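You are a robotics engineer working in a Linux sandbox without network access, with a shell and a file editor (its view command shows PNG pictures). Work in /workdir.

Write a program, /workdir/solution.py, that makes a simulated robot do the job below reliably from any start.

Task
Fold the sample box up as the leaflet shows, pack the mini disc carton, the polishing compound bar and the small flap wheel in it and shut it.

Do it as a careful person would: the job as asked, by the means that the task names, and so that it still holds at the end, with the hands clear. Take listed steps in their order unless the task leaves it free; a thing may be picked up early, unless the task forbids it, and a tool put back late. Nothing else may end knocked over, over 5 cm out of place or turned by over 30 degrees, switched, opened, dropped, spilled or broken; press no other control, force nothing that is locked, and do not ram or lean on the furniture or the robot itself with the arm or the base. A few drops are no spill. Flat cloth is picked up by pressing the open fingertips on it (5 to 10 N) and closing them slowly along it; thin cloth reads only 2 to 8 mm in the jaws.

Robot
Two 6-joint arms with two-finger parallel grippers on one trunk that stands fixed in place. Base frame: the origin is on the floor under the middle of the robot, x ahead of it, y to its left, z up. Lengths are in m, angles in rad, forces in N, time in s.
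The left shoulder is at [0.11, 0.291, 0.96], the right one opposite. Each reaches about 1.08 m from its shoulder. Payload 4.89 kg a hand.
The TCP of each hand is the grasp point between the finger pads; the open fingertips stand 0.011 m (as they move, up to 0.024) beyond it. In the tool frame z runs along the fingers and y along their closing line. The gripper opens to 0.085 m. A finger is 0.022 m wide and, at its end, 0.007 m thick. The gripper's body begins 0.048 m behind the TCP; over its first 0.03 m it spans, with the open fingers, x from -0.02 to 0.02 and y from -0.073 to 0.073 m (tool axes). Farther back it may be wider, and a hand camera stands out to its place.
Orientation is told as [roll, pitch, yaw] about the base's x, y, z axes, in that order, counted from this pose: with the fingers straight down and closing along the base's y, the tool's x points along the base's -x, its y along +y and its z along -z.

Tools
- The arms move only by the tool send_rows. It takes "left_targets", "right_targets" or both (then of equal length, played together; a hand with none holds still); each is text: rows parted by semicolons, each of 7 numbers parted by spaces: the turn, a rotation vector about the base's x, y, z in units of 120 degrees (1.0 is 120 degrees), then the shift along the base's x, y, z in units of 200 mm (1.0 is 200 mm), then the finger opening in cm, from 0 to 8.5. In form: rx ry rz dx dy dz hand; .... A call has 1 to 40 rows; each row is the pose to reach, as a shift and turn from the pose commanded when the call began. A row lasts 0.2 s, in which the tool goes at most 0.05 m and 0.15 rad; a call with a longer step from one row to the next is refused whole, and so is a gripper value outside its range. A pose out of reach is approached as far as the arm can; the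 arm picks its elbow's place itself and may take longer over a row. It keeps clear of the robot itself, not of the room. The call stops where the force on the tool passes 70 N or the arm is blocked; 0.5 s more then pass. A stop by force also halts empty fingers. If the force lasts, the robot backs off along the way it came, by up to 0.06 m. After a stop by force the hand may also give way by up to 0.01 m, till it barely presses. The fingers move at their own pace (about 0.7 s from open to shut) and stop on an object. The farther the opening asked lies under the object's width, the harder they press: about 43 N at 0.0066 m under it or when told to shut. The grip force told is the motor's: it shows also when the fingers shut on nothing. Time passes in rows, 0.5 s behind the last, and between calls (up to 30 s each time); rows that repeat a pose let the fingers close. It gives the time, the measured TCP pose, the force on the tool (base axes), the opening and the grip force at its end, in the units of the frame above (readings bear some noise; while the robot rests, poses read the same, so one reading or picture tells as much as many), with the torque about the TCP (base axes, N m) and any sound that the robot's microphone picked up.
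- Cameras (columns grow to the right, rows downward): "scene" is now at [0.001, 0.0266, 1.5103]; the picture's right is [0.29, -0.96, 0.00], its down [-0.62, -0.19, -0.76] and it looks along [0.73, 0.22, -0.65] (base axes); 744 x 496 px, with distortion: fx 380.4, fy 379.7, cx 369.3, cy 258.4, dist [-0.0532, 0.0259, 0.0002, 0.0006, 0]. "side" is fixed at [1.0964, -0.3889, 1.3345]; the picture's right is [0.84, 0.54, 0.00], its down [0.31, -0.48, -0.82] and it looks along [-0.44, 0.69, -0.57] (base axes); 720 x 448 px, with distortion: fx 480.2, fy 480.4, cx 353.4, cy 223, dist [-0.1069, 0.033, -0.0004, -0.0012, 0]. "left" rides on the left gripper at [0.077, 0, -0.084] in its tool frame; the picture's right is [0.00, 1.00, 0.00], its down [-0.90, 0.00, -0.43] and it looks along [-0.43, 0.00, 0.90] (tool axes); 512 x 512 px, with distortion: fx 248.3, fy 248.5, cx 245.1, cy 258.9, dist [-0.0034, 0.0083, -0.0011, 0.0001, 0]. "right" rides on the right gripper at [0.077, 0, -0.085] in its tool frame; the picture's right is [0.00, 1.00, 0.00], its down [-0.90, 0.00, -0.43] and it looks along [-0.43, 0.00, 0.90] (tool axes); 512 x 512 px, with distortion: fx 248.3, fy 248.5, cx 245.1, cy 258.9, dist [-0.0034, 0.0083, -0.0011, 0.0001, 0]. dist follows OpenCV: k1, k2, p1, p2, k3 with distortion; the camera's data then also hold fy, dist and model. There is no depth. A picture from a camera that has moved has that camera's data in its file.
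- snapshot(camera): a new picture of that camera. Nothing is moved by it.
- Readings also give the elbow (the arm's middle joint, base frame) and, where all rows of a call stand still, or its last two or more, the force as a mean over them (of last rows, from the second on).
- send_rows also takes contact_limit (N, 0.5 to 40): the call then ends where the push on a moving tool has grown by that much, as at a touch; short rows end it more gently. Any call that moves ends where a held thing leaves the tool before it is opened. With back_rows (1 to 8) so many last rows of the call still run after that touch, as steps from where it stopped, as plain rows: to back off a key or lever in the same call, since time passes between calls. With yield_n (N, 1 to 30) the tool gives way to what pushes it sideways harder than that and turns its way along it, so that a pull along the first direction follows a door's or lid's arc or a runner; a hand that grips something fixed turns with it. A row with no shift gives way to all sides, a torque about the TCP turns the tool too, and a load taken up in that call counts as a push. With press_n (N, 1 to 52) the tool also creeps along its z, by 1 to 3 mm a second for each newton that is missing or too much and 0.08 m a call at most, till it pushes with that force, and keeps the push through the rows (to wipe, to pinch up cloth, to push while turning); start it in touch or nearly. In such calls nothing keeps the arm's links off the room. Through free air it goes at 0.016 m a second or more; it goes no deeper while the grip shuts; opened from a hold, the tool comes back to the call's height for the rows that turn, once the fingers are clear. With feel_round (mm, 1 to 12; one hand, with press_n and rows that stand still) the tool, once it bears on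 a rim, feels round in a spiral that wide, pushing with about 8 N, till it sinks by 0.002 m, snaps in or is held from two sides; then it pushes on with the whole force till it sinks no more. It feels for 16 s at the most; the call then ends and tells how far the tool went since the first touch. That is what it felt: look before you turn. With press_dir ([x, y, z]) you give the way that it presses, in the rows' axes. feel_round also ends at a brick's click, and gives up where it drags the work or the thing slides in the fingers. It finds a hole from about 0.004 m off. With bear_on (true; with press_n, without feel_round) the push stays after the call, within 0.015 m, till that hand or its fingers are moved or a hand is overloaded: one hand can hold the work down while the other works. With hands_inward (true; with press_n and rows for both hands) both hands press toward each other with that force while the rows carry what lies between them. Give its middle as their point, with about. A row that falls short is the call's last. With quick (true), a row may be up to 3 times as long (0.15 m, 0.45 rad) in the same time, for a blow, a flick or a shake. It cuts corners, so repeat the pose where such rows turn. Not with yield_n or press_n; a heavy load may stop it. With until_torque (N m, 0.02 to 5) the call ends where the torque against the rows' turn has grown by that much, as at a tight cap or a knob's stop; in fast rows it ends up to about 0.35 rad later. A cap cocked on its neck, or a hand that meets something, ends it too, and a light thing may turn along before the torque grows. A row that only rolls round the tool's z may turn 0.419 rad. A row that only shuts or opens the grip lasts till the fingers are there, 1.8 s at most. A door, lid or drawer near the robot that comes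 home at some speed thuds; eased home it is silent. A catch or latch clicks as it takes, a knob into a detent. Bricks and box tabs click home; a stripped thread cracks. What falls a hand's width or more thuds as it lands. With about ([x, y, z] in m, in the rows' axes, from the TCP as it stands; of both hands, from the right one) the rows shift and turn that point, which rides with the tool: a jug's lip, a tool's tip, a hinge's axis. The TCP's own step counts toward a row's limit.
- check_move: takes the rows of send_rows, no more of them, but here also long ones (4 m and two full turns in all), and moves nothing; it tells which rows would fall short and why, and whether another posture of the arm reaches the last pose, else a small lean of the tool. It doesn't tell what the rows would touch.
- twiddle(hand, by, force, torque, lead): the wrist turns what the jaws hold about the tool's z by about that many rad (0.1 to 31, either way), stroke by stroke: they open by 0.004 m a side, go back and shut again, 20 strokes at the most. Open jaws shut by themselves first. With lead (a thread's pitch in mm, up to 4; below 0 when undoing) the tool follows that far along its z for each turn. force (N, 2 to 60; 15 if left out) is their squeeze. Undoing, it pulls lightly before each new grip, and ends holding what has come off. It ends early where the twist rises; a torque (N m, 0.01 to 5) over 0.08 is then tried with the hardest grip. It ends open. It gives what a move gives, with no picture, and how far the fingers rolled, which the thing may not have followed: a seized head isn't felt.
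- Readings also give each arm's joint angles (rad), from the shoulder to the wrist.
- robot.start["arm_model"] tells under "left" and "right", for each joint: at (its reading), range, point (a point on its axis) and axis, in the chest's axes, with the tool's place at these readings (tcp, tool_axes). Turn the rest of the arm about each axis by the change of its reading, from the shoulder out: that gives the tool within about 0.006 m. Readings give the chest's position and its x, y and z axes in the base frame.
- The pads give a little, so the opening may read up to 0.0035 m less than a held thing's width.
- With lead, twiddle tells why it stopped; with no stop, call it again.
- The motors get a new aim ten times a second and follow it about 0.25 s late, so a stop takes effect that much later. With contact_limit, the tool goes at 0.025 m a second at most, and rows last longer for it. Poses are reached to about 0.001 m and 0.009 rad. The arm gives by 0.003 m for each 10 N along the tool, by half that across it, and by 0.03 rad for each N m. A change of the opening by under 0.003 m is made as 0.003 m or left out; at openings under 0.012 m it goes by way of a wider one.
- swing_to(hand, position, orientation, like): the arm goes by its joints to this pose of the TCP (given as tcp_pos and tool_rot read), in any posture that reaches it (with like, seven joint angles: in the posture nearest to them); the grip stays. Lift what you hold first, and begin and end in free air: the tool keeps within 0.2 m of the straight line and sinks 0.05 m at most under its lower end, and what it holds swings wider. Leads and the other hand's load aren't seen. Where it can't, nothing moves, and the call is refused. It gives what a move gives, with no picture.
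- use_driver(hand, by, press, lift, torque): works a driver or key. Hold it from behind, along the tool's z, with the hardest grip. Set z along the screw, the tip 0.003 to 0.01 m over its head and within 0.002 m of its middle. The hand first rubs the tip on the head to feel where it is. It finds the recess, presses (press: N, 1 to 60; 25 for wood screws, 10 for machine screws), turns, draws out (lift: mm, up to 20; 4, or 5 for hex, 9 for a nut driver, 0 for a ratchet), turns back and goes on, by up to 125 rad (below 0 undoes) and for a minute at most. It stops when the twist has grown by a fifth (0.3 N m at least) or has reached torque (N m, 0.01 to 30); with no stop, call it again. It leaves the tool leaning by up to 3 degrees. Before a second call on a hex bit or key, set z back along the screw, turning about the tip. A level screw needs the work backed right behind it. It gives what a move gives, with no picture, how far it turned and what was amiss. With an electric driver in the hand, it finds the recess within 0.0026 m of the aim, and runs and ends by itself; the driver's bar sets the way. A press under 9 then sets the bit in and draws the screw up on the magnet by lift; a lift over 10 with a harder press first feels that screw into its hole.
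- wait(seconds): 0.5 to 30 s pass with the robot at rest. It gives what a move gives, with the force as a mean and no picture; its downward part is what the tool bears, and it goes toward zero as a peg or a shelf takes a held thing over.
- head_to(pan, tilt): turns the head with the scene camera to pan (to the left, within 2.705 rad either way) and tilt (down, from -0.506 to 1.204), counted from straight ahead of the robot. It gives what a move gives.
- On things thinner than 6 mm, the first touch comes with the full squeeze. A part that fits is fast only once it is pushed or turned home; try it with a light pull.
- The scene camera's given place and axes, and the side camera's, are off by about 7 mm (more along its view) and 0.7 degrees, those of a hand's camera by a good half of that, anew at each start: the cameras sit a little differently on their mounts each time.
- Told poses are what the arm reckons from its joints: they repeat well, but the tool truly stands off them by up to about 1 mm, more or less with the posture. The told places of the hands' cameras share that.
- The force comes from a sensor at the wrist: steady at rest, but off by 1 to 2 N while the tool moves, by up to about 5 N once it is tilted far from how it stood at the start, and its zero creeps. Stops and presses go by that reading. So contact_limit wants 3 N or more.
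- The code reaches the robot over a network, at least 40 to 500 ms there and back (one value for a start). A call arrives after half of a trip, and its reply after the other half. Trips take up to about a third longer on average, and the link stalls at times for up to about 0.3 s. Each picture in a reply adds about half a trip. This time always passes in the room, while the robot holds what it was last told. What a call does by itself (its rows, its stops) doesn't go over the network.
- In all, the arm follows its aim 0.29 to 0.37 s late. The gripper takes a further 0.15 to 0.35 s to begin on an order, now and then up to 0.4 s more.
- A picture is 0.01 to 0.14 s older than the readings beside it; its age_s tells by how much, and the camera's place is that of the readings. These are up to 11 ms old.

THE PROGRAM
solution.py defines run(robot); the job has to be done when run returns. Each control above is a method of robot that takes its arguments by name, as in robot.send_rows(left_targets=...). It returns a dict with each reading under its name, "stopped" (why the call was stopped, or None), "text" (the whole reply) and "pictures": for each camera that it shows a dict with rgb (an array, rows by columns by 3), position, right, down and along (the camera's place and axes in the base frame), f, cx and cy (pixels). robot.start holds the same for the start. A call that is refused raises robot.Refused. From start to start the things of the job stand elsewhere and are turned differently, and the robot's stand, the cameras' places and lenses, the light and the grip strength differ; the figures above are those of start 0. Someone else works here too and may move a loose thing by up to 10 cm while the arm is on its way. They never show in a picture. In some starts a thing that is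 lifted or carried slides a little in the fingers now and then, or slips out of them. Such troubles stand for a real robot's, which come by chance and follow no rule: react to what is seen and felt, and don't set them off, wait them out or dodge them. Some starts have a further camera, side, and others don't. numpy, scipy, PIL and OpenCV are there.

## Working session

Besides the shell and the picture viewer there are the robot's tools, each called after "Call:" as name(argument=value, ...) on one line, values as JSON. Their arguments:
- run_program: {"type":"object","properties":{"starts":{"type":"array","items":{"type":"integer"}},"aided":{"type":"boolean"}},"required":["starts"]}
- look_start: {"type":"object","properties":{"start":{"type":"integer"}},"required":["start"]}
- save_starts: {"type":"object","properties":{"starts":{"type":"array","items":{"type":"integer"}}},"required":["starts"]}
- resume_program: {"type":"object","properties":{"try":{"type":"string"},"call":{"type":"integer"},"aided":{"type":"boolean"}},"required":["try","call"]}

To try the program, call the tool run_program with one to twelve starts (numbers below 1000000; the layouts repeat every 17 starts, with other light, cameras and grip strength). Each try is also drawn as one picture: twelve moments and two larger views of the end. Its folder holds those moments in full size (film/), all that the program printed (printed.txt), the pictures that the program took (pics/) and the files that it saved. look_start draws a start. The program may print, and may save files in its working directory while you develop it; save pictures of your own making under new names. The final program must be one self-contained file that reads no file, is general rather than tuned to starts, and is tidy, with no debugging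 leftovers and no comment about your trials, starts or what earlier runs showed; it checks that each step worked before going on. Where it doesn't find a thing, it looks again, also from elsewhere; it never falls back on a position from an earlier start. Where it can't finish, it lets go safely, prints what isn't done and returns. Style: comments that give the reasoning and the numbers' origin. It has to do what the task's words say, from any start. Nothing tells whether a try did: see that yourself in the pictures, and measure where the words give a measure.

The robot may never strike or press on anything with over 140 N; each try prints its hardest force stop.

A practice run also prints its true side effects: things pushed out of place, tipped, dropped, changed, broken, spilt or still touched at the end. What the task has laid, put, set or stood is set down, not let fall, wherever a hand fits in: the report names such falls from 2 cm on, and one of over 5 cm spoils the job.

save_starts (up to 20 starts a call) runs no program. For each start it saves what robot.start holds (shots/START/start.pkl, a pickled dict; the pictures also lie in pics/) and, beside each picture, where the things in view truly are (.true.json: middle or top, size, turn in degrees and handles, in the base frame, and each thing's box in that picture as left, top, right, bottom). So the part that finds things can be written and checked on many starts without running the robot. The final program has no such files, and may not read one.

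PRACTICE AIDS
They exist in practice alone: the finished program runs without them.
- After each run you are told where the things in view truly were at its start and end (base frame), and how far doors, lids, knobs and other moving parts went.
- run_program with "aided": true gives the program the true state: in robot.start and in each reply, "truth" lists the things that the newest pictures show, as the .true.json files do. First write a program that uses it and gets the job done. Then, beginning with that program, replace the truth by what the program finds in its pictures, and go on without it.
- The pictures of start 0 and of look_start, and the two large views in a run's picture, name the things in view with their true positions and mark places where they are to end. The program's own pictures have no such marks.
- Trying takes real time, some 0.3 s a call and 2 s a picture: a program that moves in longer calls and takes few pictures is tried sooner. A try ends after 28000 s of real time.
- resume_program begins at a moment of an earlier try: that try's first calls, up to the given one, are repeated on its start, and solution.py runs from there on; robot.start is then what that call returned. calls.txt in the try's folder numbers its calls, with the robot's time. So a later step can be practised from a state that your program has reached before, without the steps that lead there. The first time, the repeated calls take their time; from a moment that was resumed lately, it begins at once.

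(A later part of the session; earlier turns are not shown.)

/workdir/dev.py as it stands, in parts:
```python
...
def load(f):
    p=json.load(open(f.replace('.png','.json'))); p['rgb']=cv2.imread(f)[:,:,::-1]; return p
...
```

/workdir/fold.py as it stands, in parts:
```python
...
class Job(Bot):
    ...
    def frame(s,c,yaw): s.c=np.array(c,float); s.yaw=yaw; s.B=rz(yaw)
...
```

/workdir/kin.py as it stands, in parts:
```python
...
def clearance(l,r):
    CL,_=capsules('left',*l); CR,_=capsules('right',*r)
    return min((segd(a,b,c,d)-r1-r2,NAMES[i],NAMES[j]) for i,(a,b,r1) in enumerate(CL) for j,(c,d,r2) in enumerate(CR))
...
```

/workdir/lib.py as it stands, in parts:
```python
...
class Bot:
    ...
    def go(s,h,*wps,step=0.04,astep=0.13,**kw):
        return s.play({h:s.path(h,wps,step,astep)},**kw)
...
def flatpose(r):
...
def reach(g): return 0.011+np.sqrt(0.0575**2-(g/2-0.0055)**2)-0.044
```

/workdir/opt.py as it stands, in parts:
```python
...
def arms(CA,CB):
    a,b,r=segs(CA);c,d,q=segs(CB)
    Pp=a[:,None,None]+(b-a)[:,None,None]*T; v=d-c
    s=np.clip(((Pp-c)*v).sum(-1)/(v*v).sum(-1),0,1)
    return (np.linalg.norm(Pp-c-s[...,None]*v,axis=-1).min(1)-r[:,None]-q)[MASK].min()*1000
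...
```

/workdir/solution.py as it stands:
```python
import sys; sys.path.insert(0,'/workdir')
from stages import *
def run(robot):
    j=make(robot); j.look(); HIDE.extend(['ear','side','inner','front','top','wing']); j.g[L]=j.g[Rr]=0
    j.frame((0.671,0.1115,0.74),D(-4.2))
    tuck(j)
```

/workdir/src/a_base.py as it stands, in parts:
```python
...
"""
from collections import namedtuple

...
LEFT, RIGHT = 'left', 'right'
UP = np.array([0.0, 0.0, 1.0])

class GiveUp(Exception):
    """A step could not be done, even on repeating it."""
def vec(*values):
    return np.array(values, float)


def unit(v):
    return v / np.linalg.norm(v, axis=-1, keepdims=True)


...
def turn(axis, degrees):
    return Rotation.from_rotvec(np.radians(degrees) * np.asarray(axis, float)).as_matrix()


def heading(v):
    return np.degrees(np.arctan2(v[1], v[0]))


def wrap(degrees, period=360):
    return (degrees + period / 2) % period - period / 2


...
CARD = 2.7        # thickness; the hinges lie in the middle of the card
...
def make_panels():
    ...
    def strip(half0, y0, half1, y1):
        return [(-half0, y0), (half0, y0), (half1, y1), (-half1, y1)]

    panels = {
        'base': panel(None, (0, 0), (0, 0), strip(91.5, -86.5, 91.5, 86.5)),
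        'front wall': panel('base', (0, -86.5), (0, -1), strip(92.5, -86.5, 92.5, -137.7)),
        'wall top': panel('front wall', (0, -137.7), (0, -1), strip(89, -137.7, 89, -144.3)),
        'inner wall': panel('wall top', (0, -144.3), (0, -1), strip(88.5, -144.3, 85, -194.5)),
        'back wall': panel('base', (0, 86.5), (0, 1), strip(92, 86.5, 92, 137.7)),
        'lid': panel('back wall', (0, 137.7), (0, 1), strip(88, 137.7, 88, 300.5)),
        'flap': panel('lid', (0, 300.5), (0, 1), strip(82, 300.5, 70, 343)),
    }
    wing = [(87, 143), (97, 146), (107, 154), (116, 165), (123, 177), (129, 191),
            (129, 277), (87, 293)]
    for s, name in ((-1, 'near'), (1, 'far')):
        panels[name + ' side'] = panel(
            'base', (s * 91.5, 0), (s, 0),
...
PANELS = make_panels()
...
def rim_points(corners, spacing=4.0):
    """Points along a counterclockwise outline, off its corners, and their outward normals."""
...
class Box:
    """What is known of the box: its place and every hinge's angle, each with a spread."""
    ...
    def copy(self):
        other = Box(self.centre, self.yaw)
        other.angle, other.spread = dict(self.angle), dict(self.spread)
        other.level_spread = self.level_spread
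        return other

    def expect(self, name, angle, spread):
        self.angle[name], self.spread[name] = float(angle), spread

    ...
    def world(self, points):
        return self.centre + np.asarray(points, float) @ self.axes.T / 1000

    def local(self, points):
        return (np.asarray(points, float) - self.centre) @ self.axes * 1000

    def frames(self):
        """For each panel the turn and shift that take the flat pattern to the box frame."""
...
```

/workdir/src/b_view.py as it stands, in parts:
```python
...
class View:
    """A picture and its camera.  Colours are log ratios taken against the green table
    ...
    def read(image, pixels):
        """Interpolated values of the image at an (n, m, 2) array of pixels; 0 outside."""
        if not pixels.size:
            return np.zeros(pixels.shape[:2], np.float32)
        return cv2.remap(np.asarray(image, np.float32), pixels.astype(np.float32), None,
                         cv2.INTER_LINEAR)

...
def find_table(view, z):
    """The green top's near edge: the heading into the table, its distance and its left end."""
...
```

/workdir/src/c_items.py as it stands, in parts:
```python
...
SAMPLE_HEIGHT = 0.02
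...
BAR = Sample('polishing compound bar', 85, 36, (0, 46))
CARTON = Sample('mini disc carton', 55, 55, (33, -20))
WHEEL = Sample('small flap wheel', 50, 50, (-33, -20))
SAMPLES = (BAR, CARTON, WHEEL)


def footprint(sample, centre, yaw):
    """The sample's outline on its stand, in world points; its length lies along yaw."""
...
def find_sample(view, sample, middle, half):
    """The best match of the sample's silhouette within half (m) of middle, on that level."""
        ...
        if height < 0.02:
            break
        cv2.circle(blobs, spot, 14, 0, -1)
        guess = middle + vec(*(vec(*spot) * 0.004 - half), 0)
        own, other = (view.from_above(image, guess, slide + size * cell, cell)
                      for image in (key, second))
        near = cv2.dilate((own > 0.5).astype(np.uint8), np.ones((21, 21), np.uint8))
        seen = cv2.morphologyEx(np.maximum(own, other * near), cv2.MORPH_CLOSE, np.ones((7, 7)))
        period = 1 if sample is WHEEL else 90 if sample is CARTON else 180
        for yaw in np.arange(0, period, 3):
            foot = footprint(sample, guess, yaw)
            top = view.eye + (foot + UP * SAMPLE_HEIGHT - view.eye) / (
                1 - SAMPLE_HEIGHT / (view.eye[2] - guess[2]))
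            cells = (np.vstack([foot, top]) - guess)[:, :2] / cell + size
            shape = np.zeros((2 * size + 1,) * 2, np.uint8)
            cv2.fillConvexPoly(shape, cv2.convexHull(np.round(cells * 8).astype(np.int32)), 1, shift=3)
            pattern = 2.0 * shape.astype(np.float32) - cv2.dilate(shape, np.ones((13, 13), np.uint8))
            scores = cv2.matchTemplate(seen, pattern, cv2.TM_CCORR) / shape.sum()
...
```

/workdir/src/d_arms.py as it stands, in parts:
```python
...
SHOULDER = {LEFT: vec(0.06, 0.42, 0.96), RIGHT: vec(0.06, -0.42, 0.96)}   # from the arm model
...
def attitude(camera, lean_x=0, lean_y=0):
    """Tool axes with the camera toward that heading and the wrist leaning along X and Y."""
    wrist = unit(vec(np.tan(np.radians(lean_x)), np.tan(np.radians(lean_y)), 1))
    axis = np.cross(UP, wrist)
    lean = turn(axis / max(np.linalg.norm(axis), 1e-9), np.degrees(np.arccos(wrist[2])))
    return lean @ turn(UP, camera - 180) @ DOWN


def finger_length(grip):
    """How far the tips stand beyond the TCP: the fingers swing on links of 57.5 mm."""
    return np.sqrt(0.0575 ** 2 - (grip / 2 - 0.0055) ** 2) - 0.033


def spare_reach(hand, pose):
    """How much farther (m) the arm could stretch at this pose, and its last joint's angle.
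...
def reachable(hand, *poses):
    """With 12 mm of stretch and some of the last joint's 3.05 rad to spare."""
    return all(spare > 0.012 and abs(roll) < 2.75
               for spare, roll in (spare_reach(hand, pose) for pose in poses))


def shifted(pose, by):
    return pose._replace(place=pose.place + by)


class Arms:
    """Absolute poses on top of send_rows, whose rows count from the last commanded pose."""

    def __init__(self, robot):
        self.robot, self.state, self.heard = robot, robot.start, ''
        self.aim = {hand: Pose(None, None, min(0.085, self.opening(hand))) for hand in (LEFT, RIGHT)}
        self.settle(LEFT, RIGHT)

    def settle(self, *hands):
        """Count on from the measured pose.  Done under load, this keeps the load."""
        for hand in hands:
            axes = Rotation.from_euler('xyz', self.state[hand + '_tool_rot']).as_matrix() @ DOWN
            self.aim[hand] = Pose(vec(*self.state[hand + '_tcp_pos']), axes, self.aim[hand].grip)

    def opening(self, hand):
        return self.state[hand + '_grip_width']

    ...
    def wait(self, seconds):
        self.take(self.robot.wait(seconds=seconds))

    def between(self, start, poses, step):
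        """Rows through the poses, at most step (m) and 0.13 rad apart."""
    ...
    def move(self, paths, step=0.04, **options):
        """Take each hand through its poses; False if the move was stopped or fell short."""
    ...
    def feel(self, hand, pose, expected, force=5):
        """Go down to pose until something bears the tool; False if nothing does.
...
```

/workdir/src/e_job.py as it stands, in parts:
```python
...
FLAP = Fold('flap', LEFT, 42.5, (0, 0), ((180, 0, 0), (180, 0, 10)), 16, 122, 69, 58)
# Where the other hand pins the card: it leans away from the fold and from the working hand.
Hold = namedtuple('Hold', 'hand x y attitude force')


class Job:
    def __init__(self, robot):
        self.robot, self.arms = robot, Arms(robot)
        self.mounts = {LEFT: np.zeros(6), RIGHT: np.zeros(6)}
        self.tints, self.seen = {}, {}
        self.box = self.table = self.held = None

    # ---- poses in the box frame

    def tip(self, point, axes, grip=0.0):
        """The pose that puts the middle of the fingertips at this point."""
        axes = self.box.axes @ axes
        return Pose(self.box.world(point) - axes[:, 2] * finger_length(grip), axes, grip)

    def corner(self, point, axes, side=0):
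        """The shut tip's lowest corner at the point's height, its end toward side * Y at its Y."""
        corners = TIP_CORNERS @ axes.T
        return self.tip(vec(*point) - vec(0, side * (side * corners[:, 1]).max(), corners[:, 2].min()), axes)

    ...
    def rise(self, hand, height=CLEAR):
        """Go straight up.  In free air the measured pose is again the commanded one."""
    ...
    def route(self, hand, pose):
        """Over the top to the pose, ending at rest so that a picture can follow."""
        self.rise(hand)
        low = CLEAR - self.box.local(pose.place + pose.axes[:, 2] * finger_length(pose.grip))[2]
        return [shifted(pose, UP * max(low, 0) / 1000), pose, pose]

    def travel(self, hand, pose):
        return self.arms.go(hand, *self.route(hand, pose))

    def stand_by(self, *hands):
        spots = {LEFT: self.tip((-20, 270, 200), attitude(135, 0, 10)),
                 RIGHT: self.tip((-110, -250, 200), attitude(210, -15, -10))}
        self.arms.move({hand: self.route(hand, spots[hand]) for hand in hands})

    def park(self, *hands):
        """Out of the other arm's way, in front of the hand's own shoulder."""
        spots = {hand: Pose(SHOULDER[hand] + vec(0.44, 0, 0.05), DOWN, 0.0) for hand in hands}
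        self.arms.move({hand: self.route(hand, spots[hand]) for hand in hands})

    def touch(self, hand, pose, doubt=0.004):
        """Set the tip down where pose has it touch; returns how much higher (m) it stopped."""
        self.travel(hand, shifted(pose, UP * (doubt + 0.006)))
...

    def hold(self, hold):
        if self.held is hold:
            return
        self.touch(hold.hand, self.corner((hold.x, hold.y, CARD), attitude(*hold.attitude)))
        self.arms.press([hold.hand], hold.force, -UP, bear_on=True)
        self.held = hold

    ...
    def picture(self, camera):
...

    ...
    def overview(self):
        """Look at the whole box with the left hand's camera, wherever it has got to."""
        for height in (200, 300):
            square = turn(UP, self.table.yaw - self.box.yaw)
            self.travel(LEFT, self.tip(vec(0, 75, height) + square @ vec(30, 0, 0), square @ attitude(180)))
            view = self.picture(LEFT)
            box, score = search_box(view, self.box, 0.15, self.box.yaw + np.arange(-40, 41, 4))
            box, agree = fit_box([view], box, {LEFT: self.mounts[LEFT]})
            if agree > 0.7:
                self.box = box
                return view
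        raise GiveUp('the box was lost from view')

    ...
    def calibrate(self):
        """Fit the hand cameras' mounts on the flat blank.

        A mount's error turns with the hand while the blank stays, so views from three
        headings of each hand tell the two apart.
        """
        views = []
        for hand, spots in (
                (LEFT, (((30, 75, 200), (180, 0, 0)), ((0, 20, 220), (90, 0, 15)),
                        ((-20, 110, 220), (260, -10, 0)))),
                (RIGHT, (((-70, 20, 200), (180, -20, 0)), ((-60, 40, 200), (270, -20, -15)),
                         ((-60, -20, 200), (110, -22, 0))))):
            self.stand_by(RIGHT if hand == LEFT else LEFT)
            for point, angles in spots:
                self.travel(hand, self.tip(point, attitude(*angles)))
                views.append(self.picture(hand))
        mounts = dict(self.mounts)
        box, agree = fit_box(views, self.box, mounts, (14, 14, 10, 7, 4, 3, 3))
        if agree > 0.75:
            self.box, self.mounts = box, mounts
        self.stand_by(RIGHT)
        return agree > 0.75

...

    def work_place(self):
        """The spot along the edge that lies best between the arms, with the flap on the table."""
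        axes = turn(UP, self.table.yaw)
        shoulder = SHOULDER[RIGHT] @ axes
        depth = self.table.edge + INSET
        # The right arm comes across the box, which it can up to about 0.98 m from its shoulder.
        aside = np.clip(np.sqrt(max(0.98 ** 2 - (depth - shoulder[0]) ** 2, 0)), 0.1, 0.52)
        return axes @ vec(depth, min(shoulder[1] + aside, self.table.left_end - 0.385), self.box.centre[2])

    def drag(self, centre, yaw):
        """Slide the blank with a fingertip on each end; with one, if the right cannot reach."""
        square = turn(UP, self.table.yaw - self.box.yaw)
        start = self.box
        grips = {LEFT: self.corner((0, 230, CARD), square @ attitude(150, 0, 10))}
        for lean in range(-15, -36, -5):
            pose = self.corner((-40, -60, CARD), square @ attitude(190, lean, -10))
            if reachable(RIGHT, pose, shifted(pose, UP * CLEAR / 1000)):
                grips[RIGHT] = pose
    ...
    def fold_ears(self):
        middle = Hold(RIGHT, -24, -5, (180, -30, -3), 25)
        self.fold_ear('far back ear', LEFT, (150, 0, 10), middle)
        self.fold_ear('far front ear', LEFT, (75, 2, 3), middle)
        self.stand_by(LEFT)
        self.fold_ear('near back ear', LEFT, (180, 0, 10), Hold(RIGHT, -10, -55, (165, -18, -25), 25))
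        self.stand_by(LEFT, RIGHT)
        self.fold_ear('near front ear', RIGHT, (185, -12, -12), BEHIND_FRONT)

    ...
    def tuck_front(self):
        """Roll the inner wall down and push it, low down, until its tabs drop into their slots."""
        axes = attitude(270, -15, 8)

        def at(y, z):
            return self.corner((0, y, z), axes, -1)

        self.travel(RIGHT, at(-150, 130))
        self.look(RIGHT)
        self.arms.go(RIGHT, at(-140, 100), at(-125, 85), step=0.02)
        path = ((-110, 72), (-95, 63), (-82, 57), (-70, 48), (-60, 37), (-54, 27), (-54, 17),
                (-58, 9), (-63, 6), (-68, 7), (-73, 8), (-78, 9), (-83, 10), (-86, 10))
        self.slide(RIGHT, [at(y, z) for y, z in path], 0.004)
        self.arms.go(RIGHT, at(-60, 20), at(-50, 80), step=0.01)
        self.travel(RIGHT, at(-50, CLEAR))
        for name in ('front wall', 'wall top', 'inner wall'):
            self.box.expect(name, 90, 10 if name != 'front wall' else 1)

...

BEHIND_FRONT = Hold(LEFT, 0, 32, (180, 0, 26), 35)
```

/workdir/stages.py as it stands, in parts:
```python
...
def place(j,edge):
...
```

```bash
cd /workdir; cat > lay.py <<'E'
import pickle,glob,json,time
exec(''.join(open('src/'+f).read() for f in('a_base.py','b_view.py','c_items.py','d_arms.py','e_job.py')))
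from lib import flatpose
def things(i):
    T={}
    for f in glob.glob(f'shots/{i}/pics/*.true.json'):
        d=json.load(open(f))
        for t in (d if isinstance(d,list) else d['things']): T[t['name']]=t
    return T
if __name__=='__main__':
  for i in range(17):
    st=pickle.load(open(f'shots/{i}/start.pkl','rb')); T=things(i)
    c,y=flatpose({'truth':list(T.values())}); y=np.degrees(y)
    v=View('scene',st['pictures']['scene']); tb=find_table(v,0.74); tb=tb._replace(edge=tb.edge+0.015)
    A=turn(UP,tb.yaw); j=Job.__new__(Job); j.table=tb; j.box=Box(c,y); w=j.work_place()
    f=lambda p:'(%4.0f %4.0f)'%tuple(((np.array(p)@A)[:2]-vec(tb.edge,0))*1000)
    print('%2d yaw %5.1f edge %.3f left %.2f Rsh %s blank %s %4.0f work %s'%(i,*tb,f(SHOULDER[RIGHT]),f(c),wrap(y-tb.yaw),f(w)),*[f(T[s.name]['centre']) for s in SAMPLES],[ (n[:8],f(t['centre'])) for n,t in T.items() if 'sample box' not in n and n not in [s.name for s in SAMPLES]])
E
python3 lay.py
```

```text
 0 yaw  45.0 edge 0.598 left 0.25 Rsh (-853 -339) blank ( 186 -285)    1 work (  88 -130) (  97 -641) ( 303 -551) (  99 -536) []
 1 yaw   0.0 edge 0.575 left 0.44 Rsh (-515 -420) blank ( 184 -199)   -1 work (  88   60) ( 286 -507) (  91 -516) ( 347 -404) []
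 2 yaw   0.0 edge 0.570 left 0.48 Rsh (-510 -420) blank ( 229 -124)   -3 work (  88  100) ( 368 -541) ( 117 -404) ( 329 -420) []
 3 yaw  -1.0 edge 0.580 left 0.49 Rsh (-513 -419) blank ( 213  -94)  -20 work (  88  101) ( 193 -435) ( 101 -350) ( 290 -528) []
 4 yaw   0.0 edge 0.580 left 0.49 Rsh (-520 -420) blank ( 237 -115)   14 work (  88  100) ( 225 -389) ( 151 -478) ( 423 -396) []
 5 yaw   0.5 edge 0.642 left 0.57 Rsh (-586 -421) blank ( 175  -81)    1 work (  88   99) (  79 -444) ( 340 -360) ( 213 -437) []
 6 yaw   0.5 edge 0.635 left 0.51 Rsh (-579 -421) blank ( 134 -125)  -32 work (  88   99) ( 170 -469) (  51 -400) ( 344 -409) []
 7 yaw  45.5 edge 0.573 left 0.31 Rsh (-830 -337) blank ( 189 -319)   -3 work (  88  -79) ( 254 -632) ( 101 -597) ( 110 -738) []
 8 yaw   0.5 edge 0.570 left 0.50 Rsh (-514 -421) blank ( 215 -106)    7 work (  88   99) ( 247 -394) ( 139 -401) ( 152 -497) []
 9 yaw   0.5 edge 0.586 left 0.49 Rsh (-529 -421) blank ( 257 -126)   22 work (  88   99) ( 275 -426) (  72 -272) ( 364 -356) []
10 yaw  44.5 edge 0.618 left 0.25 Rsh (-870 -342) blank ( 182 -220)   21 work (  88 -134) (  70 -531) ( 159 -482) ( 152 -603) []
11 yaw   0.0 edge 0.590 left 0.54 Rsh (-530 -420) blank ( 195  -42)    1 work (  88  100) ( 268 -397) ( 189 -468) ( 116 -320) []
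12 yaw  -1.0 edge 0.583 left 0.58 Rsh (-516 -419) blank ( 153  -13)  -10 work (  88  101) ( 461 -325) ( 224 -463) ( 247 -341) []
13 yaw   0.0 edge 0.590 left 0.55 Rsh (-530 -420) blank ( 140  -69)   -3 work (  88  100) ( 255 -463) (  93 -404) ( 300 -325) []
14 yaw  -0.5 edge 0.573 left 0.51 Rsh (-510 -419) blank ( 170  -88)   -6 work (  88  101) ( 255 -388) (  78 -407) ( 346 -496) []
15 yaw  -1.0 edge 0.584 left 0.53 Rsh (-517 -419) blank ( 160 -106)   10 work (  88  101) ( 267 -504) ( 134 -364) ( 343 -386) []
16 yaw   0.0 edge 0.625 left 0.54 Rsh (-565 -420) blank ( 167  -56)   21 work (  88  100) ( 265 -517) (  99 -377) ( 349 -397) []
```

```bash
cd /workdir; ls runs/048_start13/pics runs/048_start13/film | head -30; head -5 runs/048_start13/calls.txt; tail -3 runs/048_start13/calls.txt; cat runs/048_start13/printed.txt; cat runs/048_start13/pics/$(ls runs/048_start13/pics | grep json | tail -1) | head -c 700; df -h /workdir | tail -1; du -sh runs
```

```text
runs/048_start13/film:
00_554s.png
01_554s.png
02_584s.png
03_584s.png
04_584s.png
05_584s.png
06_615s.png
07_615s.png
08_615s.png
09_615s.png
10_636s.png
11_636s.png

runs/048_start13/pics:
282_side.json
282_side.png
309_side.json
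309_side.png
311_side.json
311_side.png
1 0.1 s snapshot
2 2.8 s send_rows
3 5.5 s send_rows
4 9.2 s send_rows
5 11.8 s send_rows
251 614.7 s snapshot
252 635.5 s wait
253 635.6 s snapshot
#2 L e [0.2 0.3 0.2] F [ 1.7 -2.6  5.2] [0.671, 0.112]  -4.0 bw=90 lid=59 lf=70 
#5 L e [ 0.4  0.2 -0.3] F [ 1.9 -1.1  4.6] [0.671, 0.111]  -4.0 bw=90 lid=70 lf=70 
#7 (68, 85) e [ 0.3 -0.5 -0. ] F [-0.4 -2.7  1.8] [0.671, 0.111]  -4.0 bw=90 lid=71 lf=76 
#8 (69, 95) e [ 0.3 -1.1  1.2] F [ 0.2 -3.9  1.8] [0.671, 0.111]  -4.0 bw=89 lid=72 lf=88 
#9 (70, 102) e [ 0.4 -1.4  0.7] F [ 0.3 -4.9  1.6] [0.671, 0.111]  -3.0 bw=88 lid=74 lf=94 
#10 (76, 103) e [ 0.4 -0.9  0.4] F [ 1.4 -4.7  1.5] [0.672, 0.111]  -4.0 bw=88 lid=79 lf=98 
#11 (80, 101) e [ 0.6 -0.7  0. ] F [-0.1 -3.4  1.7] [0.672, 0.111]  -4.0 bw=89 lid=82 lf=98 
#13 off e [ 0.4 -0.1 -0.7] F [ 1.3 -1.6  4.1] [0.671, 0.111]  -4.0 bw=89 lid=85 lf=93 
#14 shut e [ 0.1 -0.1  0.2] F [ 1.6 -1.1  7.7] [0.671, 0.111]  -4.0 bw=90 lid=92 lf=88 
#15 shut e [-0.6 -0.4  0. ] F [ 0.  -0.3  1.1] [0.671, 0.111]  -4.0 bw=90 lid=92 lf=88 
#17 dwell e [-0.1 -0.1  0.2] F [-0.1 -0.3  1.1] [0.671, 0.112]  -3.0 bw=88 lid=94 lf=85 
#18 90 e [ 0.3 -0.2  0.2] F [ 0.6 -0.5  0.5] [0.671, 0.112]  -3.0 bw=88 lid=94 lf=85 
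#19 89 e [ 0.1 -0.5  0. ] F [ 0.2 -0.6  0.4] [0.671, 0.112]  -3.0 bw=88 lid=94 lf=85 
#20 87 e [ 0.3 -0.4  0. ] F [ 0.2 -0.7  0.3] [0.671, 0.112]  -3.0 bw=88 lid=94 lf=85 
#21 84 e [-0.3 -0.2  0. ] F [ 0.3 -0.2  0.6] [0.671, 0.112]  -3.0 bw=88 lid=94 lf=85 
#22 80 e [ 0.4 -0.3 -0.4] F [ 0.4 -0.5  0.5] [0.671, 0.112]  -3.0 bw=88 lid=94 lf=85 
#26 end e [-0.1  0.3 -0.2] F [ 0.4 -0.3  0.7] [0.671, 0.112]  -3.0 bw=88 lid=94 lf=85 
#28 end e [-0.1  0.6 -0.1] F [ 0.1 -0.3  0.4] [0.671, 0.112]  -3.0 bw=88 lid=94 lf=85 
{"position": [0.6885, -0.7491, 1.554], "right": [0.9975, -0.07, 0.0], "down": [-0.0557, -0.7937, -0.6058], "along": [0.0424, 0.6043, -0.7956], "f": 466.8, "cx": 353.4, "cy": 223.0, "fy": 467.0, "dist": [-0.1069, 0.033, -0.0004, -0.0012, 0], "model": "radial", "age_s": 0.11}/dev/vda        252G  1.8G   80G   3% /
291M	runs
```

```bash
cd /workdir; python3 - <<'E'
s=open('src/e_job.py').read()
s=s.replace("""

BEHIND_FRONT = Hold(LEFT, 0, 32, (180, 0, 26), 35)
""","")
s=s.replace("""Hold = namedtuple('Hold', 'hand x y attitude force')
""","""Hold = namedtuple('Hold', 'hand point attitude force')
BEHIND_FRONT = Hold(LEFT, (0, 32, CARD), (180, 0, 26), 35)
ON_WALL_TOP = Hold(RIGHT, (0, -91, 54), (270, -15, -32), 25)
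""")
import re
s=re.sub(r"Hold\((LEFT|RIGHT), (-?\d+), (-?\d+), \(",r"Hold(\1, (\2, \3, CARD), (",s)
s=s.replace("self.corner((hold.x, hold.y, CARD), attitude(*hold.attitude))","self.corner(hold.point, attitude(*hold.attitude))")
open('src/e_job.py','w').write(s)
E
cat > src/f_pack.py <<'E'

    # ---- packing

    def spot(self, hand, sample, middle, half):
        """Look for the sample around middle; it lies on the table or on the box's floor."""
        view = self.picture(hand)
        found = find_sample(view, sample, middle, half)
        if self.in_box(found.centre):
            found = find_sample(view, sample, vec(*found.centre[:2], self.box.centre[2] + CARD / 1000), 0.04)
        self.seen.pop(sample, None)
        if found.score > 0.45:
            self.seen[sample] = found
        return self.seen.get(sample)

    def in_box(self, point):
        return (abs(self.box.local(point)[:2]) < 88).all()

    def survey(self, wanted):
        """Look along the table, and into the box, until the wanted sample is seen."""
        self.park(LEFT)
        for y in (-470, -250, -650, -40):
            self.travel(RIGHT, self.tip((-20, y, 250), attitude(180, -25, 0)))
            view = self.picture(RIGHT)
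            for sample in SAMPLES:
                found = find_sample(view, sample, self.box.world((150, y, 0)), 0.36)
                if found.score > 0.45 and (sample is wanted or sample not in self.seen):
                    self.seen[sample] = found
            if wanted in self.seen:
                return self.seen[wanted]
        raise GiveUp('the %s was not found' % wanted.name)

    @staticmethod
    def jaws(centre, axes, grip, sample):
        """Jaws about the sample's middle, the lower fingertip's corner 5 mm over its stand."""
        width = sample.width / 1000
        drop = finger_length(width) * -axes[2, 2] + 0.011 * abs(axes[2, 0]) + (width / 2 + 0.012) * abs(axes[2, 1])
        # The pads' middle is 5 mm beyond the TCP.
        return Pose(centre + UP * (drop + 0.005) - axes[:, 2] * vec(0.008, 0.008, 0), axes, grip)

    def slot_pose(self, sample, lean, grip):
        return self.jaws(self.box.world((*sample.slot, CARD)), self.box.axes @ attitude(180, -lean), grip, sample)

    def choose_grasp(self, sample):
        """The easiest grasp from which the sample can be set flat into its slot, or None.

        The hand leans about its closing line by the same angle at both ends of the way.
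        """
        found, options = self.seen[sample], []
        walls = rim_points(PANELS['base'].outline * 0.85)[0]
        others = [footprint(other, *self.seen[other][:2]) for other in self.seen if other is not sample]
        rims = [self.box.world(walls)] + [(foot + np.roll(foot, 1, 0)) / 2 for foot in others] + others
        for hand, lean, tilt in itertools.product((RIGHT, LEFT), (15, 22, 5), (0, -5, 5, -10, 10)):
            drop = self.slot_pose(sample, lean, 0)
            if not reachable(hand, drop, shifted(drop, UP * 0.13)):
                continue
            for camera in found.yaw + np.arange(0, 360, 15 if sample is WHEEL else period(sample)):
                axes = turn(UP, camera - 180) @ turn((1, 0, 0), tilt) @ attitude(180, -lean)
                pose = self.jaws(found.centre, axes, min(0.085, sample.width / 1000 + 0.022), sample)
                if reachable(hand, pose, shifted(pose, UP * 0.13)):
                    fingers = found.centre + np.outer((-1, 1), axes[:, 1]) * (pose.grip / 2 + 0.006)
                    room = np.linalg.norm((np.vstack(rims)[:, None] - fingers)[..., :2], axis=2).min()
                    cost = (4 * abs(tilt) + abs(lean - 15) + 25 * (hand == LEFT)
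                            + 8 * abs(spare_reach(hand, pose)[1]) + 1e4 * max(0, 0.02 - room))
                    options.append((cost, Grasp(hand, pose, lean)))
        return min(options, key=lambda option: option[0])[1] if options else None

    def rake(self, sample):
        """Slide a sample that lies too far out toward the box, with a fingertip on its top."""
        centre = self.seen[sample].centre
        way = unit(self.box.world((60, -220, 0)) - centre) * 0.09
        for lean, hand in itertools.product((30, 40), (RIGHT, LEFT)):
            toward = heading(SHOULDER[hand] - centre) - self.box.yaw
            pose = self.corner(self.box.local(centre + UP * SAMPLE_HEIGHT),
                               turn(UP, toward - 180) @ attitude(180, -lean))
            if reachable(hand, pose, shifted(pose, way), shifted(pose, UP * 0.12)):
                self.park(OTHER[hand])
                self.touch(hand, pose)
                self.arms.go(hand, shifted(self.arms.aim[hand], way), step=0.012, press_n=6, press_dir=[0, 0, -1])
                self.rise(hand)
                self.spot(hand, sample, centre + way, 0.12)
                return
        raise GiveUp('the %s lies out of reach' % sample.name)

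    def holds(self, hand, sample):
        """The pads give by up to 3.5 mm; empty jaws go on to the opening asked."""
        return -0.005 < self.arms.opening(hand) - sample.width / 1000 < 0.004

    def pick(self, sample):
        """Come down on the sample in two stages, looking at each; the grasp, if it holds."""
        grasp, height = self.choose_grasp(sample), 0.12
        for _ in range(5):
            if not grasp:
                self.rake(sample)
                return None
            hand, before = grasp.hand, self.seen[sample]
            if height > 0.1:
                self.park(OTHER[hand])
                self.travel(hand, shifted(grasp.pose, UP * height))
            else:
                self.arms.go(hand, *[shifted(grasp.pose, UP * height)] * 3)
            now = self.spot(hand, sample, before.centre, 0.14)
            if not now:
                return None
            shift, swing = now.centre - before.centre, wrap(now.yaw - before.yaw, period(sample))
            if np.linalg.norm(shift) > 0.025 or abs(swing) > 12:
                grasp, height = self.choose_grasp(sample), 0.12
                continue
            grasp = grasp._replace(pose=self.jaws(now.centre, turn(UP, swing) @ grasp.pose.axes, grasp.pose.grip, sample))
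            if height < 0.1:
                break
            height = 0.04
        else:
            return None
        self.arms.go(hand, shifted(grasp.pose, UP * 0.025))
        if not self.arms.feel(hand, grasp.pose, 0, force=6):
            self.arms.go(hand, grasp.pose._replace(grip=sample.width / 1000 - 0.008))
            if self.holds(hand, sample):
                return grasp
            self.arms.go(hand, grasp.pose)
        self.rise(hand)
        return None

    def put(self, sample, grasp):
        """Carry the sample low over the table, lift it over the wall and set it down."""
        hand, start = grasp.hand, self.arms.aim[grasp.hand]
        drop = self.slot_pose(sample, grasp.lean, start.grip)
        path = [shifted(drop, UP * 0.066), shifted(drop, UP * 0.012)]
        if self.in_box(start.place):
            path.insert(0, shifted(start, UP * 0.066))
        else:
            before_box = shifted(drop, self.box.axes @ vec(0.03, -0.17 - sample.slot[1] / 1000, 0))
            path[:0] = [shifted(start, UP * 0.035), shifted(before_box, UP * 0.035), shifted(before_box, UP * 0.066)]
        for pose in path:
            self.arms.go(hand, pose, step=0.025)
            if not self.holds(hand, sample):
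                break
        else:
            self.arms.feel(hand, shifted(drop, -UP * 0.006), drop.place[2] + 0.002)
        self.arms.go(hand, self.arms.aim[hand]._replace(grip=sample.width / 1000 + 0.008))
        self.rise(hand)
        self.spot(hand, sample, self.box.world((*sample.slot, 0)), 0.1)

    def packed(self, sample):
        """In its slot, and clear of where the wings and the flap come down."""
        found = self.seen[sample]
        corners = self.box.local(footprint(sample, found.centre, found.yaw))
        return (np.linalg.norm(self.box.local(found.centre)[:2] - sample.slot) < 12
                and (abs(corners[:, :2] - (0, 6)) < (76, 70)).all())

    def pack(self):
        for sample in SAMPLES:
            for _ in range(7):
                if sample not in self.seen:
                    self.survey(sample)
                if self.packed(sample):
                    break
                grasp = self.pick(sample)
                if grasp:
                    self.put(sample, grasp)
            else:
                raise GiveUp('the %s could not be packed' % sample.name)
        self.stand_by(LEFT, RIGHT)

    # ---- the lid

    def posed(self, name, along, back, lid, flap=FLAP.aim):
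        """The point that far from the panel's hinge, and its axes, with the lid's hinges so."""
        box, panel = self.box.copy(), PANELS[name]
        box.angle.update({'back wall': back, 'lid': lid, 'flap': flap})
        rot, shift = box.frames()[name]
        return rot @ (panel.hinge + panel.outward * along) + shift, rot

    def on_outside(self, axes, *where):
        point, rot = self.posed(*where)
        return self.tip(point - rot[:, 2] * (CARD / 2 + (TIP_CORNERS @ axes.T @ rot[:, 2]).max()), axes)

    def raise_lid(self):
        """Lift the lid by its flap until the back wall's crease sets and leaves a gap below."""
        def pinch(back, lid, grip=0.0):
            point, rot = self.posed('flap', 38, back, lid)
            return Pose(self.box.world(point), self.box.axes @ rot @ turn((1, 0, 0), -90) @ DOWN, grip)

        def drawn_back(pose):
            return shifted(pose, -pose.axes[:, 2] * 0.05)

        self.hold(ON_WALL_TOP)
        self.travel(LEFT, drawn_back(pinch(0, 0, 0.04)))
        self.arms.go(LEFT, pinch(0, 0, 0.04), step=0.02)
        self.arms.go(LEFT, pinch(0, 0))
        self.arms.go(LEFT, *(pinch(b, min(2 * b, 8)) for b in range(5, 61, 5)), step=0.03)
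        self.arms.wait(3)
        self.arms.go(LEFT, *(pinch(b, (b - 20) / 5) for b in range(55, 19, -5)), step=0.03)
        self.arms.go(LEFT, pinch(20, 0, 0.03))
        self.arms.go(LEFT, drawn_back(pinch(20, 0, 0.03)))
        self.box.expect('back wall', 20, 4)
        self.box.expect('lid', -1, 3)

    def tuck_lid(self):
        """The left finger brings the lid over; the right one steers the flap inside the front wall."""
        behind, before = attitude(90, 0, 35), attitude(270, -15, -20)

        def lid(along, back, angle):
            return self.on_outside(behind, 'lid', along, back, angle)

        def flap(along, angle, bend):
            return self.on_outside(before, 'flap', along, 90, angle, bend)

        self.hold(ON_WALL_TOP)
        self.travel(LEFT, self.tip((0, 360, 150), behind))
        self.arms.go(LEFT, self.tip((0, 350, 12), behind), self.tip((0, 285, 9), behind), step=0.03)
        self.arms.go(LEFT, *(lid(145, b, min(b / 3, 16)) for b in range(10, 91, 10)),
                     *(lid(156 - 0.7 * a, 90, a) for a in (30, 45, 55, 60)), step=0.02)
        # Close to the hinge the finger pushes more down than forward, so the box stays put.
        self.arms.go(LEFT, lid(80, 90, 59), lid(50, 90, 60), step=0.01)
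        pinned, self.held = self.arms.aim[RIGHT], None
        self.arms.go(RIGHT, *(shifted(pinned, self.box.axes @ by / 1000) for by in vec((0, -3, 16), (0, -25, 20))),
                     step=0.01)
        self.arms.settle(RIGHT)
        self.arms.go(RIGHT, self.corner((0, -115, 110), before, 1), step=0.02)
        self.arms.go(LEFT, lid(50, 90, 71), step=0.003)
        self.arms.go(RIGHT, flap(28, 68, 56), step=0.02)
        for along, angle, bend in ((30, 68, 85), (29, 69, 95), (29, 70, 102), (25, 76, 103), (22.5, 80, 101)):
            self.arms.move({RIGHT: [flap(along, angle - 1, bend)], LEFT: [lid(50, 90, angle + 3)]}, step=0.003)
        self.arms.go(RIGHT, shifted(self.arms.aim[RIGHT], self.box.axes @ vec(0, -0.012, 0.004)), step=0.004)
        self.arms.go(RIGHT, self.tip((0, -100, 110), before))
        self.arms.go(LEFT, lid(50, 90, 93), step=0.002)
        self.arms.go(RIGHT, self.tip((0, -62, 100), before), lid_front := self.on_outside(before, 'lid', 148, 90, 87))
        self.arms.go(RIGHT, self.on_outside(before, 'lid', 148, 90, 91.5), step=0.002)
        self.arms.go(LEFT, self.tip((0, 130, 100), behind))
        self.arms.wait(8)
        self.arms.go(RIGHT, lid_front, step=0.002)
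        for name, angle in (('back wall', 88), ('lid', 93), ('flap', 85)):
            self.box.expect(name, angle, 2)
        self.stand_by(LEFT, RIGHT)

    def shut(self):
        self.raise_lid()
        self.tuck_lid()

    def let_go(self):
        """Set down whatever a hand holds and take both hands away."""
        for hand in (LEFT, RIGHT):
            pose = self.arms.aim[hand]
            if self.box and self.arms.opening(hand) > pose.grip + 0.003 > 0.02:
                self.arms.feel(hand, shifted(pose, -UP * 0.15), 0)
                self.arms.go(hand, self.arms.aim[hand]._replace(grip=pose.grip + 0.016))
        if self.box:
            self.park(LEFT, RIGHT)


STEPS = (('finding the flat box', Job.find_blank),
         ('laying it along the table\'s edge', Job.place_blank),
         ('folding up the sides', Job.fold_sides),
         ('folding in the ears', Job.fold_ears),
         ('locking the front wall', Job.fold_front),
         ('folding the wings and the flap', Job.fold_wings),
         ('packing the samples', Job.pack),
         ('shutting the lid', Job.shut))


def run(robot):
    job = Job(robot)
    for number, (_, step) in enumerate(STEPS):
        try:
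            step(job)
        except (GiveUp, robot.Refused) as reason:
            print('Stopped: %s.\nNot done: %s.' % (reason, ', '.join(what for what, _ in STEPS[number:])))
            break
    else:
        print('The box is folded, packed and shut.')
    job.let_go()
E
python3 - <<'E'
import re
def sub(f,a,b):
    s=open(f).read(); assert a in s,(f,a); open(f,'w').write(s.replace(a,b))
sub('/workdir/src/a_base.py',"from collections import","import itertools\nfrom collections import")
sub('/workdir/src/a_base.py',"UP = np.array","OTHER = {LEFT: RIGHT, RIGHT: LEFT}\nUP = np.array")
sub('/workdir/src/c_items.py',"SAMPLES = (BAR, CARTON, WHEEL)\n",'''SAMPLES = (CARTON, BAR, WHEEL)


def period(sample):
    """The turn after which the sample looks the same again."""
    return 1 if sample is WHEEL else 90 if sample is CARTON else 180
''')
sub('/workdir/src/c_items.py',"""        period = 1 if sample is WHEEL else 90 if sample is CARTON else 180
        for yaw in np.arange(0, period, 3):""","""        for yaw in np.arange(0, period(sample), 3):""")
sub('/workdir/src/e_job.py',"\n\nclass Job:","\nGrasp = namedtuple('Grasp', 'hand pose lean')\n\n\nclass Job:")
E
cat > build.py <<'E'
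import sys,glob
src=''.join(open(f).read() for f in sorted(glob.glob('/workdir/src/?_*.py')))
open('/workdir/final.py','w').write(src)
if len(sys.argv)>1 and sys.argv[1]=='final': open('/workdir/solution.py','w').write(src)
else:
    opts=dict(a.split('=') for a in sys.argv[1:])
    open('/workdir/solution.py','w').write(src+'\n\nOPTS=%r\n'%opts+open('/workdir/dbg.py').read())
E
python3 -c "
import glob
exec(''.join(open(f).read() for f in sorted(glob.glob('src/?_*.py'))))"; python3 --version
```

```text
Python 3.13.15
```

```bash
cd /workdir; cat > dry.py <<'E'
import sys,glob,pickle,inspect,json
exec(''.join(open(f).read() for f in sorted(glob.glob('src/?_*.py'))))
import kin
from lib import flatpose
def things(i):
    T={}
    for f in glob.glob(f'shots/{i}/pics/*.true.json'):
        d=json.load(open(f))
        for t in (d if isinstance(d,list) else d['things']): T[t['name']]=t
    return T
LOG={}
def where():
    fr=[f for f in inspect.stack(0) if f.filename=='<string>' and f.function not in('go','move','travel','rise','<module>','run','feel','touch')]
    loc=lambda f:f.frame.f_locals
    name=next((loc(f).get('name') or getattr(loc(f).get('sample'),'name',None) for f in fr if loc(f).get('name') or loc(f).get('sample')),'')
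    return '/'.join(f.function for f in fr[::-1])+' '+str(name)
class DArms(Arms):
    def settle(s,*h):
        if s.aim[LEFT].place is None: Arms.settle(s,*h)
    def wait(s,t): pass
    def force(s,h): return np.zeros(3)
    def move(s,paths,step=0.04,**o):
        rows={h:s.between(s.aim[h],p,max(step,0.02)) for h,p in paths.items()}
        n=max(map(len,rows.values())); w=where(); e=LOG.setdefault(w,[9,'',0,'',9,''])
        for k in range(n):
            for h,r in rows.items():
                s.aim[h]=r[min(k,len(r)-1)]
                sp,q=spare_reach(h,s.aim[h])
                if sp<e[0]: e[0:2]=sp,h[0]
                if abs(q)>e[2]: e[2:4]=abs(q),h[0]
            if k%2==0 or k==n-1:
                c=kin.clearance(s.aim[LEFT],s.aim[RIGHT])
                if c[0]<e[4]: e[4:6]=c[0],c[1]+'-'+c[2]
        return True
    def feel(s,h,pose,expected,force=5):
        if expected==0: s.go(h,pose); return False
        s.go(h,pose._replace(place=vec(*pose.place[:2],expected-0.0015))); return True
class R: 
    Refused=KeyError
def dry(i):
    LOG.clear()
    r=R(); r.start=pickle.load(open(f'shots/{i}/start.pkl','rb')); T=things(i)
    c,y=flatpose({'truth':list(T.values())})
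    class D(Job):
        def picture(s,c): return None
        def look(s,h): pass
        def measure(s,h,n,*a,**k): return s.box.angle[n]
        def refine_table(s,v): pass
        def holds(s,h,x): return True
        def spot(s,h,sample,m,half):
            s.seen[sample]=Found(vec(*m[:2],0.74),s.seen[sample].yaw if not s.in_box(m) else s.box.yaw,1); return s.seen[sample]
        def find_blank(s):
            tb=find_table(View('scene',r.start['pictures']['scene']),0.74); s.table=tb._replace(edge=tb.edge+0.015); s.box=Box(c,np.degrees(y))
    g=globals(); keep=g['fit_box'],g['search_box'],g['find_sample']
    g['fit_box']=lambda v,b,*a:(b,1.0); g['search_box']=lambda v,b,*a:(b,1.0)
    g['find_sample']=lambda v,S,m,h:Found(vec(*T[S.name]['centre'][:2],0.74),T[S.name]['yaw'],1.0)
    j=D(r); j.arms=DArms(r)
    cg=j.choose_grasp
    def choose(S):
        x=cg(S); print('   ',S.name[:9],x and (x.hand,x.lean,round(np.degrees(np.arcsin(x.pose.axes[2,1])))),end=''); return x
    j.choose_grasp=choose
    print('start',i,end='')
    try:
        for _,st in STEPS: getattr(j,st.__name__)()
        j.let_go()
    except GiveUp as e: print('GIVEUP',e)
    print()
    g['fit_box'],g['search_box'],g['find_sample']=keep
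    for w,e in LOG.items():
        if e[0]<0.006 or e[2]>2.85 or e[4]<0.004: print('  %-55s'%w[-55:],'slack %.3f%s'%tuple(e[:2]) if e[0]<0.006 else '','q6 %.2f%s'%tuple(e[2:4]) if e[2]>2.85 else '','clear %.3f %s'%tuple(e[4:]) if e[4]<0.004 else '')
for i in sys.argv[1:]: dry(int(i))
E
time python3 dry.py 13 5 0
```

```text
start 13    mini disc ('right', 15, 0)    polishing ('right', 15, 0)    small fla ('right', 15, 0)
  fold_front/tuck_front                                     clear -0.001 knuckle-cam
  fold_front/tuck_front/slide                               clear -0.009 knuckle-cam
start 5    mini disc ('right', 15, 0)    polishing ('right', 15, 0)    small fla ('right', 15, 0)
  place_blank/overview                                    slack -0.001l  
  fold_ears/fold_ear far front ear                        slack -0.001l  
  fold_front/tuck_front                                     clear -0.001 knuckle-cam
  fold_front/tuck_front/slide                               clear -0.009 knuckle-cam
start 0    mini disc ('left', 22, 0)    polishing ('left', 22, -5)    small fla ('right', 22, 0)
  place_blank/stand_by                                    slack -0.001r  
  fold_front/tuck_front                                     clear -0.001 knuckle-cam
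  fold_front/tuck_front/slide                               clear -0.009 knuckle-cam/workdir/kin.py:15: RuntimeWarning: invalid value encountered in arccos
  b=np.arctan2(zz,u)+np.arccos((A2**2+Lc**2-A3**2)/(2*A2*Lc))

real	0m22.914s
user	0m21.995s
sys	0m0.353s
```

```bash
cd /workdir; cat > sub.py <<'E'
import glob
def sub(a,b,n=1):
    hit=[f for f in sorted(glob.glob('/workdir/src/?_*.py')) if a in open(f).read()]
    assert len(hit)==1,(hit,a)
    s=open(hit[0]).read(); assert n==0 or s.count(a)==n,(s.count(a),a); open(hit[0],'w').write(s.replace(a,b))
def between(a,z,b):
    "replace from a up to (not including) z"
    hit=[f for f in sorted(glob.glob('/workdir/src/?_*.py')) if a in open(f).read()]
    assert len(hit)==1,(hit,a)
    s=open(hit[0]).read(); assert s.count(a)==1,a; i=s.index(a); k=s.index(z,i+1) if z else len(s); open(hit[0],'w').write(s[:i]+b+s[k:])
E
python3 - <<'E'
from sub import *
sub("""class Arms:""",'''def drawn_in(hand, pose):
    """For poses that need not be exact: moved toward the shoulder until they are in reach."""
    while spare_reach(hand, pose)[0] < 0.015:
        pose = shifted(pose, 0.01 * unit(SHOULDER[hand] - pose.place))
    return pose


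class Arms:''')
sub("self.arms.move({hand: self.route(hand, spots[hand]) for hand in hands})\n\n    def park","self.arms.move({hand: self.route(hand, drawn_in(hand, spots[hand])) for hand in hands})\n\n    def park")
sub("self.travel(LEFT, self.tip(vec(0, 75, height) + square @ vec(30, 0, 0), square @ attitude(180)))","above = self.tip(vec(0, 75, height) + square @ vec(30, 0, 0), square @ attitude(180))\n            self.travel(LEFT, drawn_in(LEFT, above))")
sub("self.travel(hand, self.tip(point, attitude(*angles)))","self.travel(hand, drawn_in(hand, self.tip(point, attitude(*angles))))")
sub("self.travel(RIGHT, self.tip((-20, y, 250), attitude(180, -25, 0)))","self.travel(RIGHT, drawn_in(RIGHT, self.tip((-20, y, 250), attitude(180, -25, 0))))")
sub("0.1, 0.52)","0.1, 0.55)")
sub("BEHIND_FRONT = Hold(LEFT, (0, 32, CARD), (180, 0, 26), 35)","BEHIND_FRONT = Hold(LEFT, (0, 42, CARD), (180, 0, 26), 35)")
sub("(185, -12, -12), BEHIND_FRONT)","(185, -12, -12), Hold(LEFT, (0, 32, CARD), (180, 0, 26), 35))")
E
(python3 dry.py 0 1 2 3 4 5 6 7 > v/d1.txt 2>&1 &  python3 dry.py 8 9 10 11 12 14 15 16 > v/d2.txt 2>&1; wait); cat v/d1.txt v/d2.txt | grep -v -e Warn -e arccos
```

```text
start 0    mini disc ('left', 22, 0)    polishing ('left', 22, -5)    small fla ('right', 22, 0)
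  fold_front/tuck_front/slide                               clear -0.006 knuckle-cam
start 1    mini disc ('right', 15, 0)    polishing ('right', 15, 0)    small fla ('right', 15, 0)
  fold_front/tuck_front/slide                               clear -0.006 knuckle-cam
start 2    mini disc ('right', 15, 0)    polishing ('right', 15, 0)    small fla ('right', 15, 0)
  fold_front/tuck_front/slide                               clear -0.006 knuckle-cam
start 3    mini disc ('right', 15, 0)    polishing ('right', 15, 0)    small fla ('right', 15, 0)
  fold_front/tuck_front/slide                               clear -0.006 knuckle-cam
start 4    mini disc ('right', 15, 0)    polishing ('right', 15, 0)    small fla ('right', 15, 0)
  fold_front/tuck_front/slide                               clear -0.006 knuckle-cam
start 5    mini disc ('right', 15, 0)    polishing ('right', 15, 0)    small fla ('right', 15, 0)
  fold_front/tuck_front/slide                               clear -0.006 knuckle-cam
start 6    mini disc ('right', 15, 0)    polishing ('right', 15, 0)    small fla ('right', 15, 0)
  fold_front/tuck_front/slide                               clear -0.006 knuckle-cam
start 7    mini disc ('right', 22, 0)    polishing None    polishing ('left', 15, 0)    small fla None    small fla ('left', 22, 0)
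  fold_front/tuck_front/slide                               clear -0.006 knuckle-cam
  fold_wings/fold_up/hold far wing                          clear -0.015 upper-w1
  fold_wings/fold_up/hold/route near wing                   clear -0.016 upper-w1
  fold_wings/fold_up/hold near wing                         clear -0.003 upper-w1
  fold_wings/fold_up near wing                              clear -0.113 elbow-upper
  fold_wings/fold_up/overfold near wing                    q6 3.14l clear -0.097 upper-w1
  fold_wings/fold_up flap                                   clear -0.003 upper-elbow
  fold_wings/stand_by/route                                 clear -0.005 upper-w1
  pack/put mini disc carton                                 clear -0.055 knuckle-body
  pack/pick/rake/park polishing compound bar                clear -0.027 knuckle-body
start 8    mini disc ('right', 15, 0)    polishing ('right', 15, 0)    small fla ('right', 15, 0)
  fold_front/tuck_front/slide                               clear -0.006 knuckle-cam
start 9    mini disc ('right', 15, 0)    polishing ('right', 15, 0)    small fla ('right', 15, 0)
  fold_front/tuck_front/slide                               clear -0.006 knuckle-cam
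start 10    mini disc ('left', 15, 0)    polishing ('left', 15, 0)    small fla ('left', 22, 0)
  fold_front/tuck_front                                   slack -0.002r  
  fold_front/tuck_front/slide                               clear -0.006 knuckle-cam
  fold_front/tuck_front/route                             slack -0.001r  
start 11    mini disc ('right', 15, 0)    polishing ('right', 15, 0)    small fla ('right', 15, 0)
  fold_front/tuck_front/slide                               clear -0.006 knuckle-cam
start 12    mini disc ('right', 15, 0)    polishing ('right', 22, 0)    small fla ('right', 15, 0)
  fold_front/tuck_front/slide                               clear -0.006 knuckle-cam
start 14    mini disc ('right', 15, 0)    polishing ('right', 15, 0)    small fla ('right', 15, 0)
  fold_front/tuck_front/slide                               clear -0.006 knuckle-cam
start 15    mini disc ('right', 15, 0)    polishing ('right', 15, 0)    small fla ('right', 15, 0)
  fold_front/tuck_front/slide                               clear -0.006 knuckle-cam
start 16    mini disc ('right', 15, 0)    polishing ('right', 15, 0)    small fla ('right', 15, 0)
  fold_front/tuck_front/slide                               clear -0.006 knuckle-cam
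```

```bash
cd /workdir; python3 - <<'E'
from sub import *
between("    def work_place","    def drag",'''    def work_place(self):
        """The spot along the edge that suits both arms, with the flap still on the table."""
        axes = turn(UP, self.table.yaw)
        depth = self.table.edge + INSET

        def beside(hand, distance):
            shoulder = SHOULDER[hand] @ axes
            aside = np.sqrt(max(distance ** 2 - (depth - shoulder[0]) ** 2, 0.15 ** 2))
            return shoulder[1] + (aside if hand == RIGHT else -aside)

        # The right arm reaches across the box up to 0.97 m; the left one is cramped within 0.53 m.
        along = min(beside(RIGHT, 0.97), beside(LEFT, 0.53), 0.13, self.table.left_end - 0.385)
        return axes @ vec(depth, along, self.box.centre[2])

''')
sub("        spots = {hand: Pose(SHOULDER[hand] + vec(0.44, 0, 0.05), DOWN, 0.0) for hand in hands}\n","""        square = turn(UP, self.table.yaw)
        spots = {hand: Pose(SHOULDER[hand] + square @ vec(0.42, 0.04 if hand == LEFT else 0, 0.03),
                            square @ DOWN, 0.0) for hand in hands}
""")
sub("axes = attitude(270, -15, 8)","axes = attitude(270, -18, 6)")
E
(python3 dry.py 0 1 5 > v/d1.txt 2>&1 &  python3 dry.py 7 10 > v/d2.txt 2>&1; wait); cat v/d1.txt v/d2.txt | grep -v -e Warn -e arccos; python3 lay.py | grep -E '^( 0| 7|10| 5)'
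```

```text
start 0    mini disc ('left', 22, 0)    polishing ('left', 22, -5)    small fla ('right', 22, 0)
  fold_front/tuck_front/slide                               clear 0.001 knuckle-cam
  fold_wings/fold_up/overfold near wing                     clear -0.027 elbow-upper
start 1    mini disc ('right', 15, 0)    polishing ('right', 15, 0)    small fla ('right', 15, 0)
  fold_front/tuck_front/slide                               clear 0.001 knuckle-cam
start 5    mini disc ('right', 15, 0)    polishing ('right', 15, 0)    small fla ('right', 15, 0)
  fold_front/tuck_front/slide                               clear 0.001 knuckle-cam
start 7    mini disc ('right', 22, 0)    polishing None    polishing ('left', 15, 0)    small fla None    small fla ('left', 22, 0)
  fold_front/tuck_front/slide                               clear 0.001 knuckle-cam
  fold_wings/fold_up/overfold near wing                     clear -0.057 elbow-elbow
start 10    mini disc ('left', 15, 0)    polishing ('left', 15, 0)    small fla ('left', 22, 0)
  fold_front/tuck_front/slide                               clear 0.001 knuckle-cam
 0 yaw  45.0 edge 0.598 left 0.25 Rsh (-853 -339) blank ( 186 -285)    1 work (  88 -146) ( 303 -551) (  97 -641) (  99 -536) []
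 5 yaw   0.5 edge 0.642 left 0.57 Rsh (-586 -421) blank ( 175  -81)    1 work (  88  130) ( 340 -360) (  79 -444) ( 213 -437) []
 7 yaw  45.5 edge 0.573 left 0.31 Rsh (-830 -337) blank ( 189 -319)   -3 work (  88 -172) ( 101 -597) ( 254 -632) ( 110 -738) []
10 yaw  44.5 edge 0.618 left 0.25 Rsh (-870 -342) blank ( 182 -220)   21 work (  88 -188) ( 159 -482) (  70 -531) ( 152 -603) []
```

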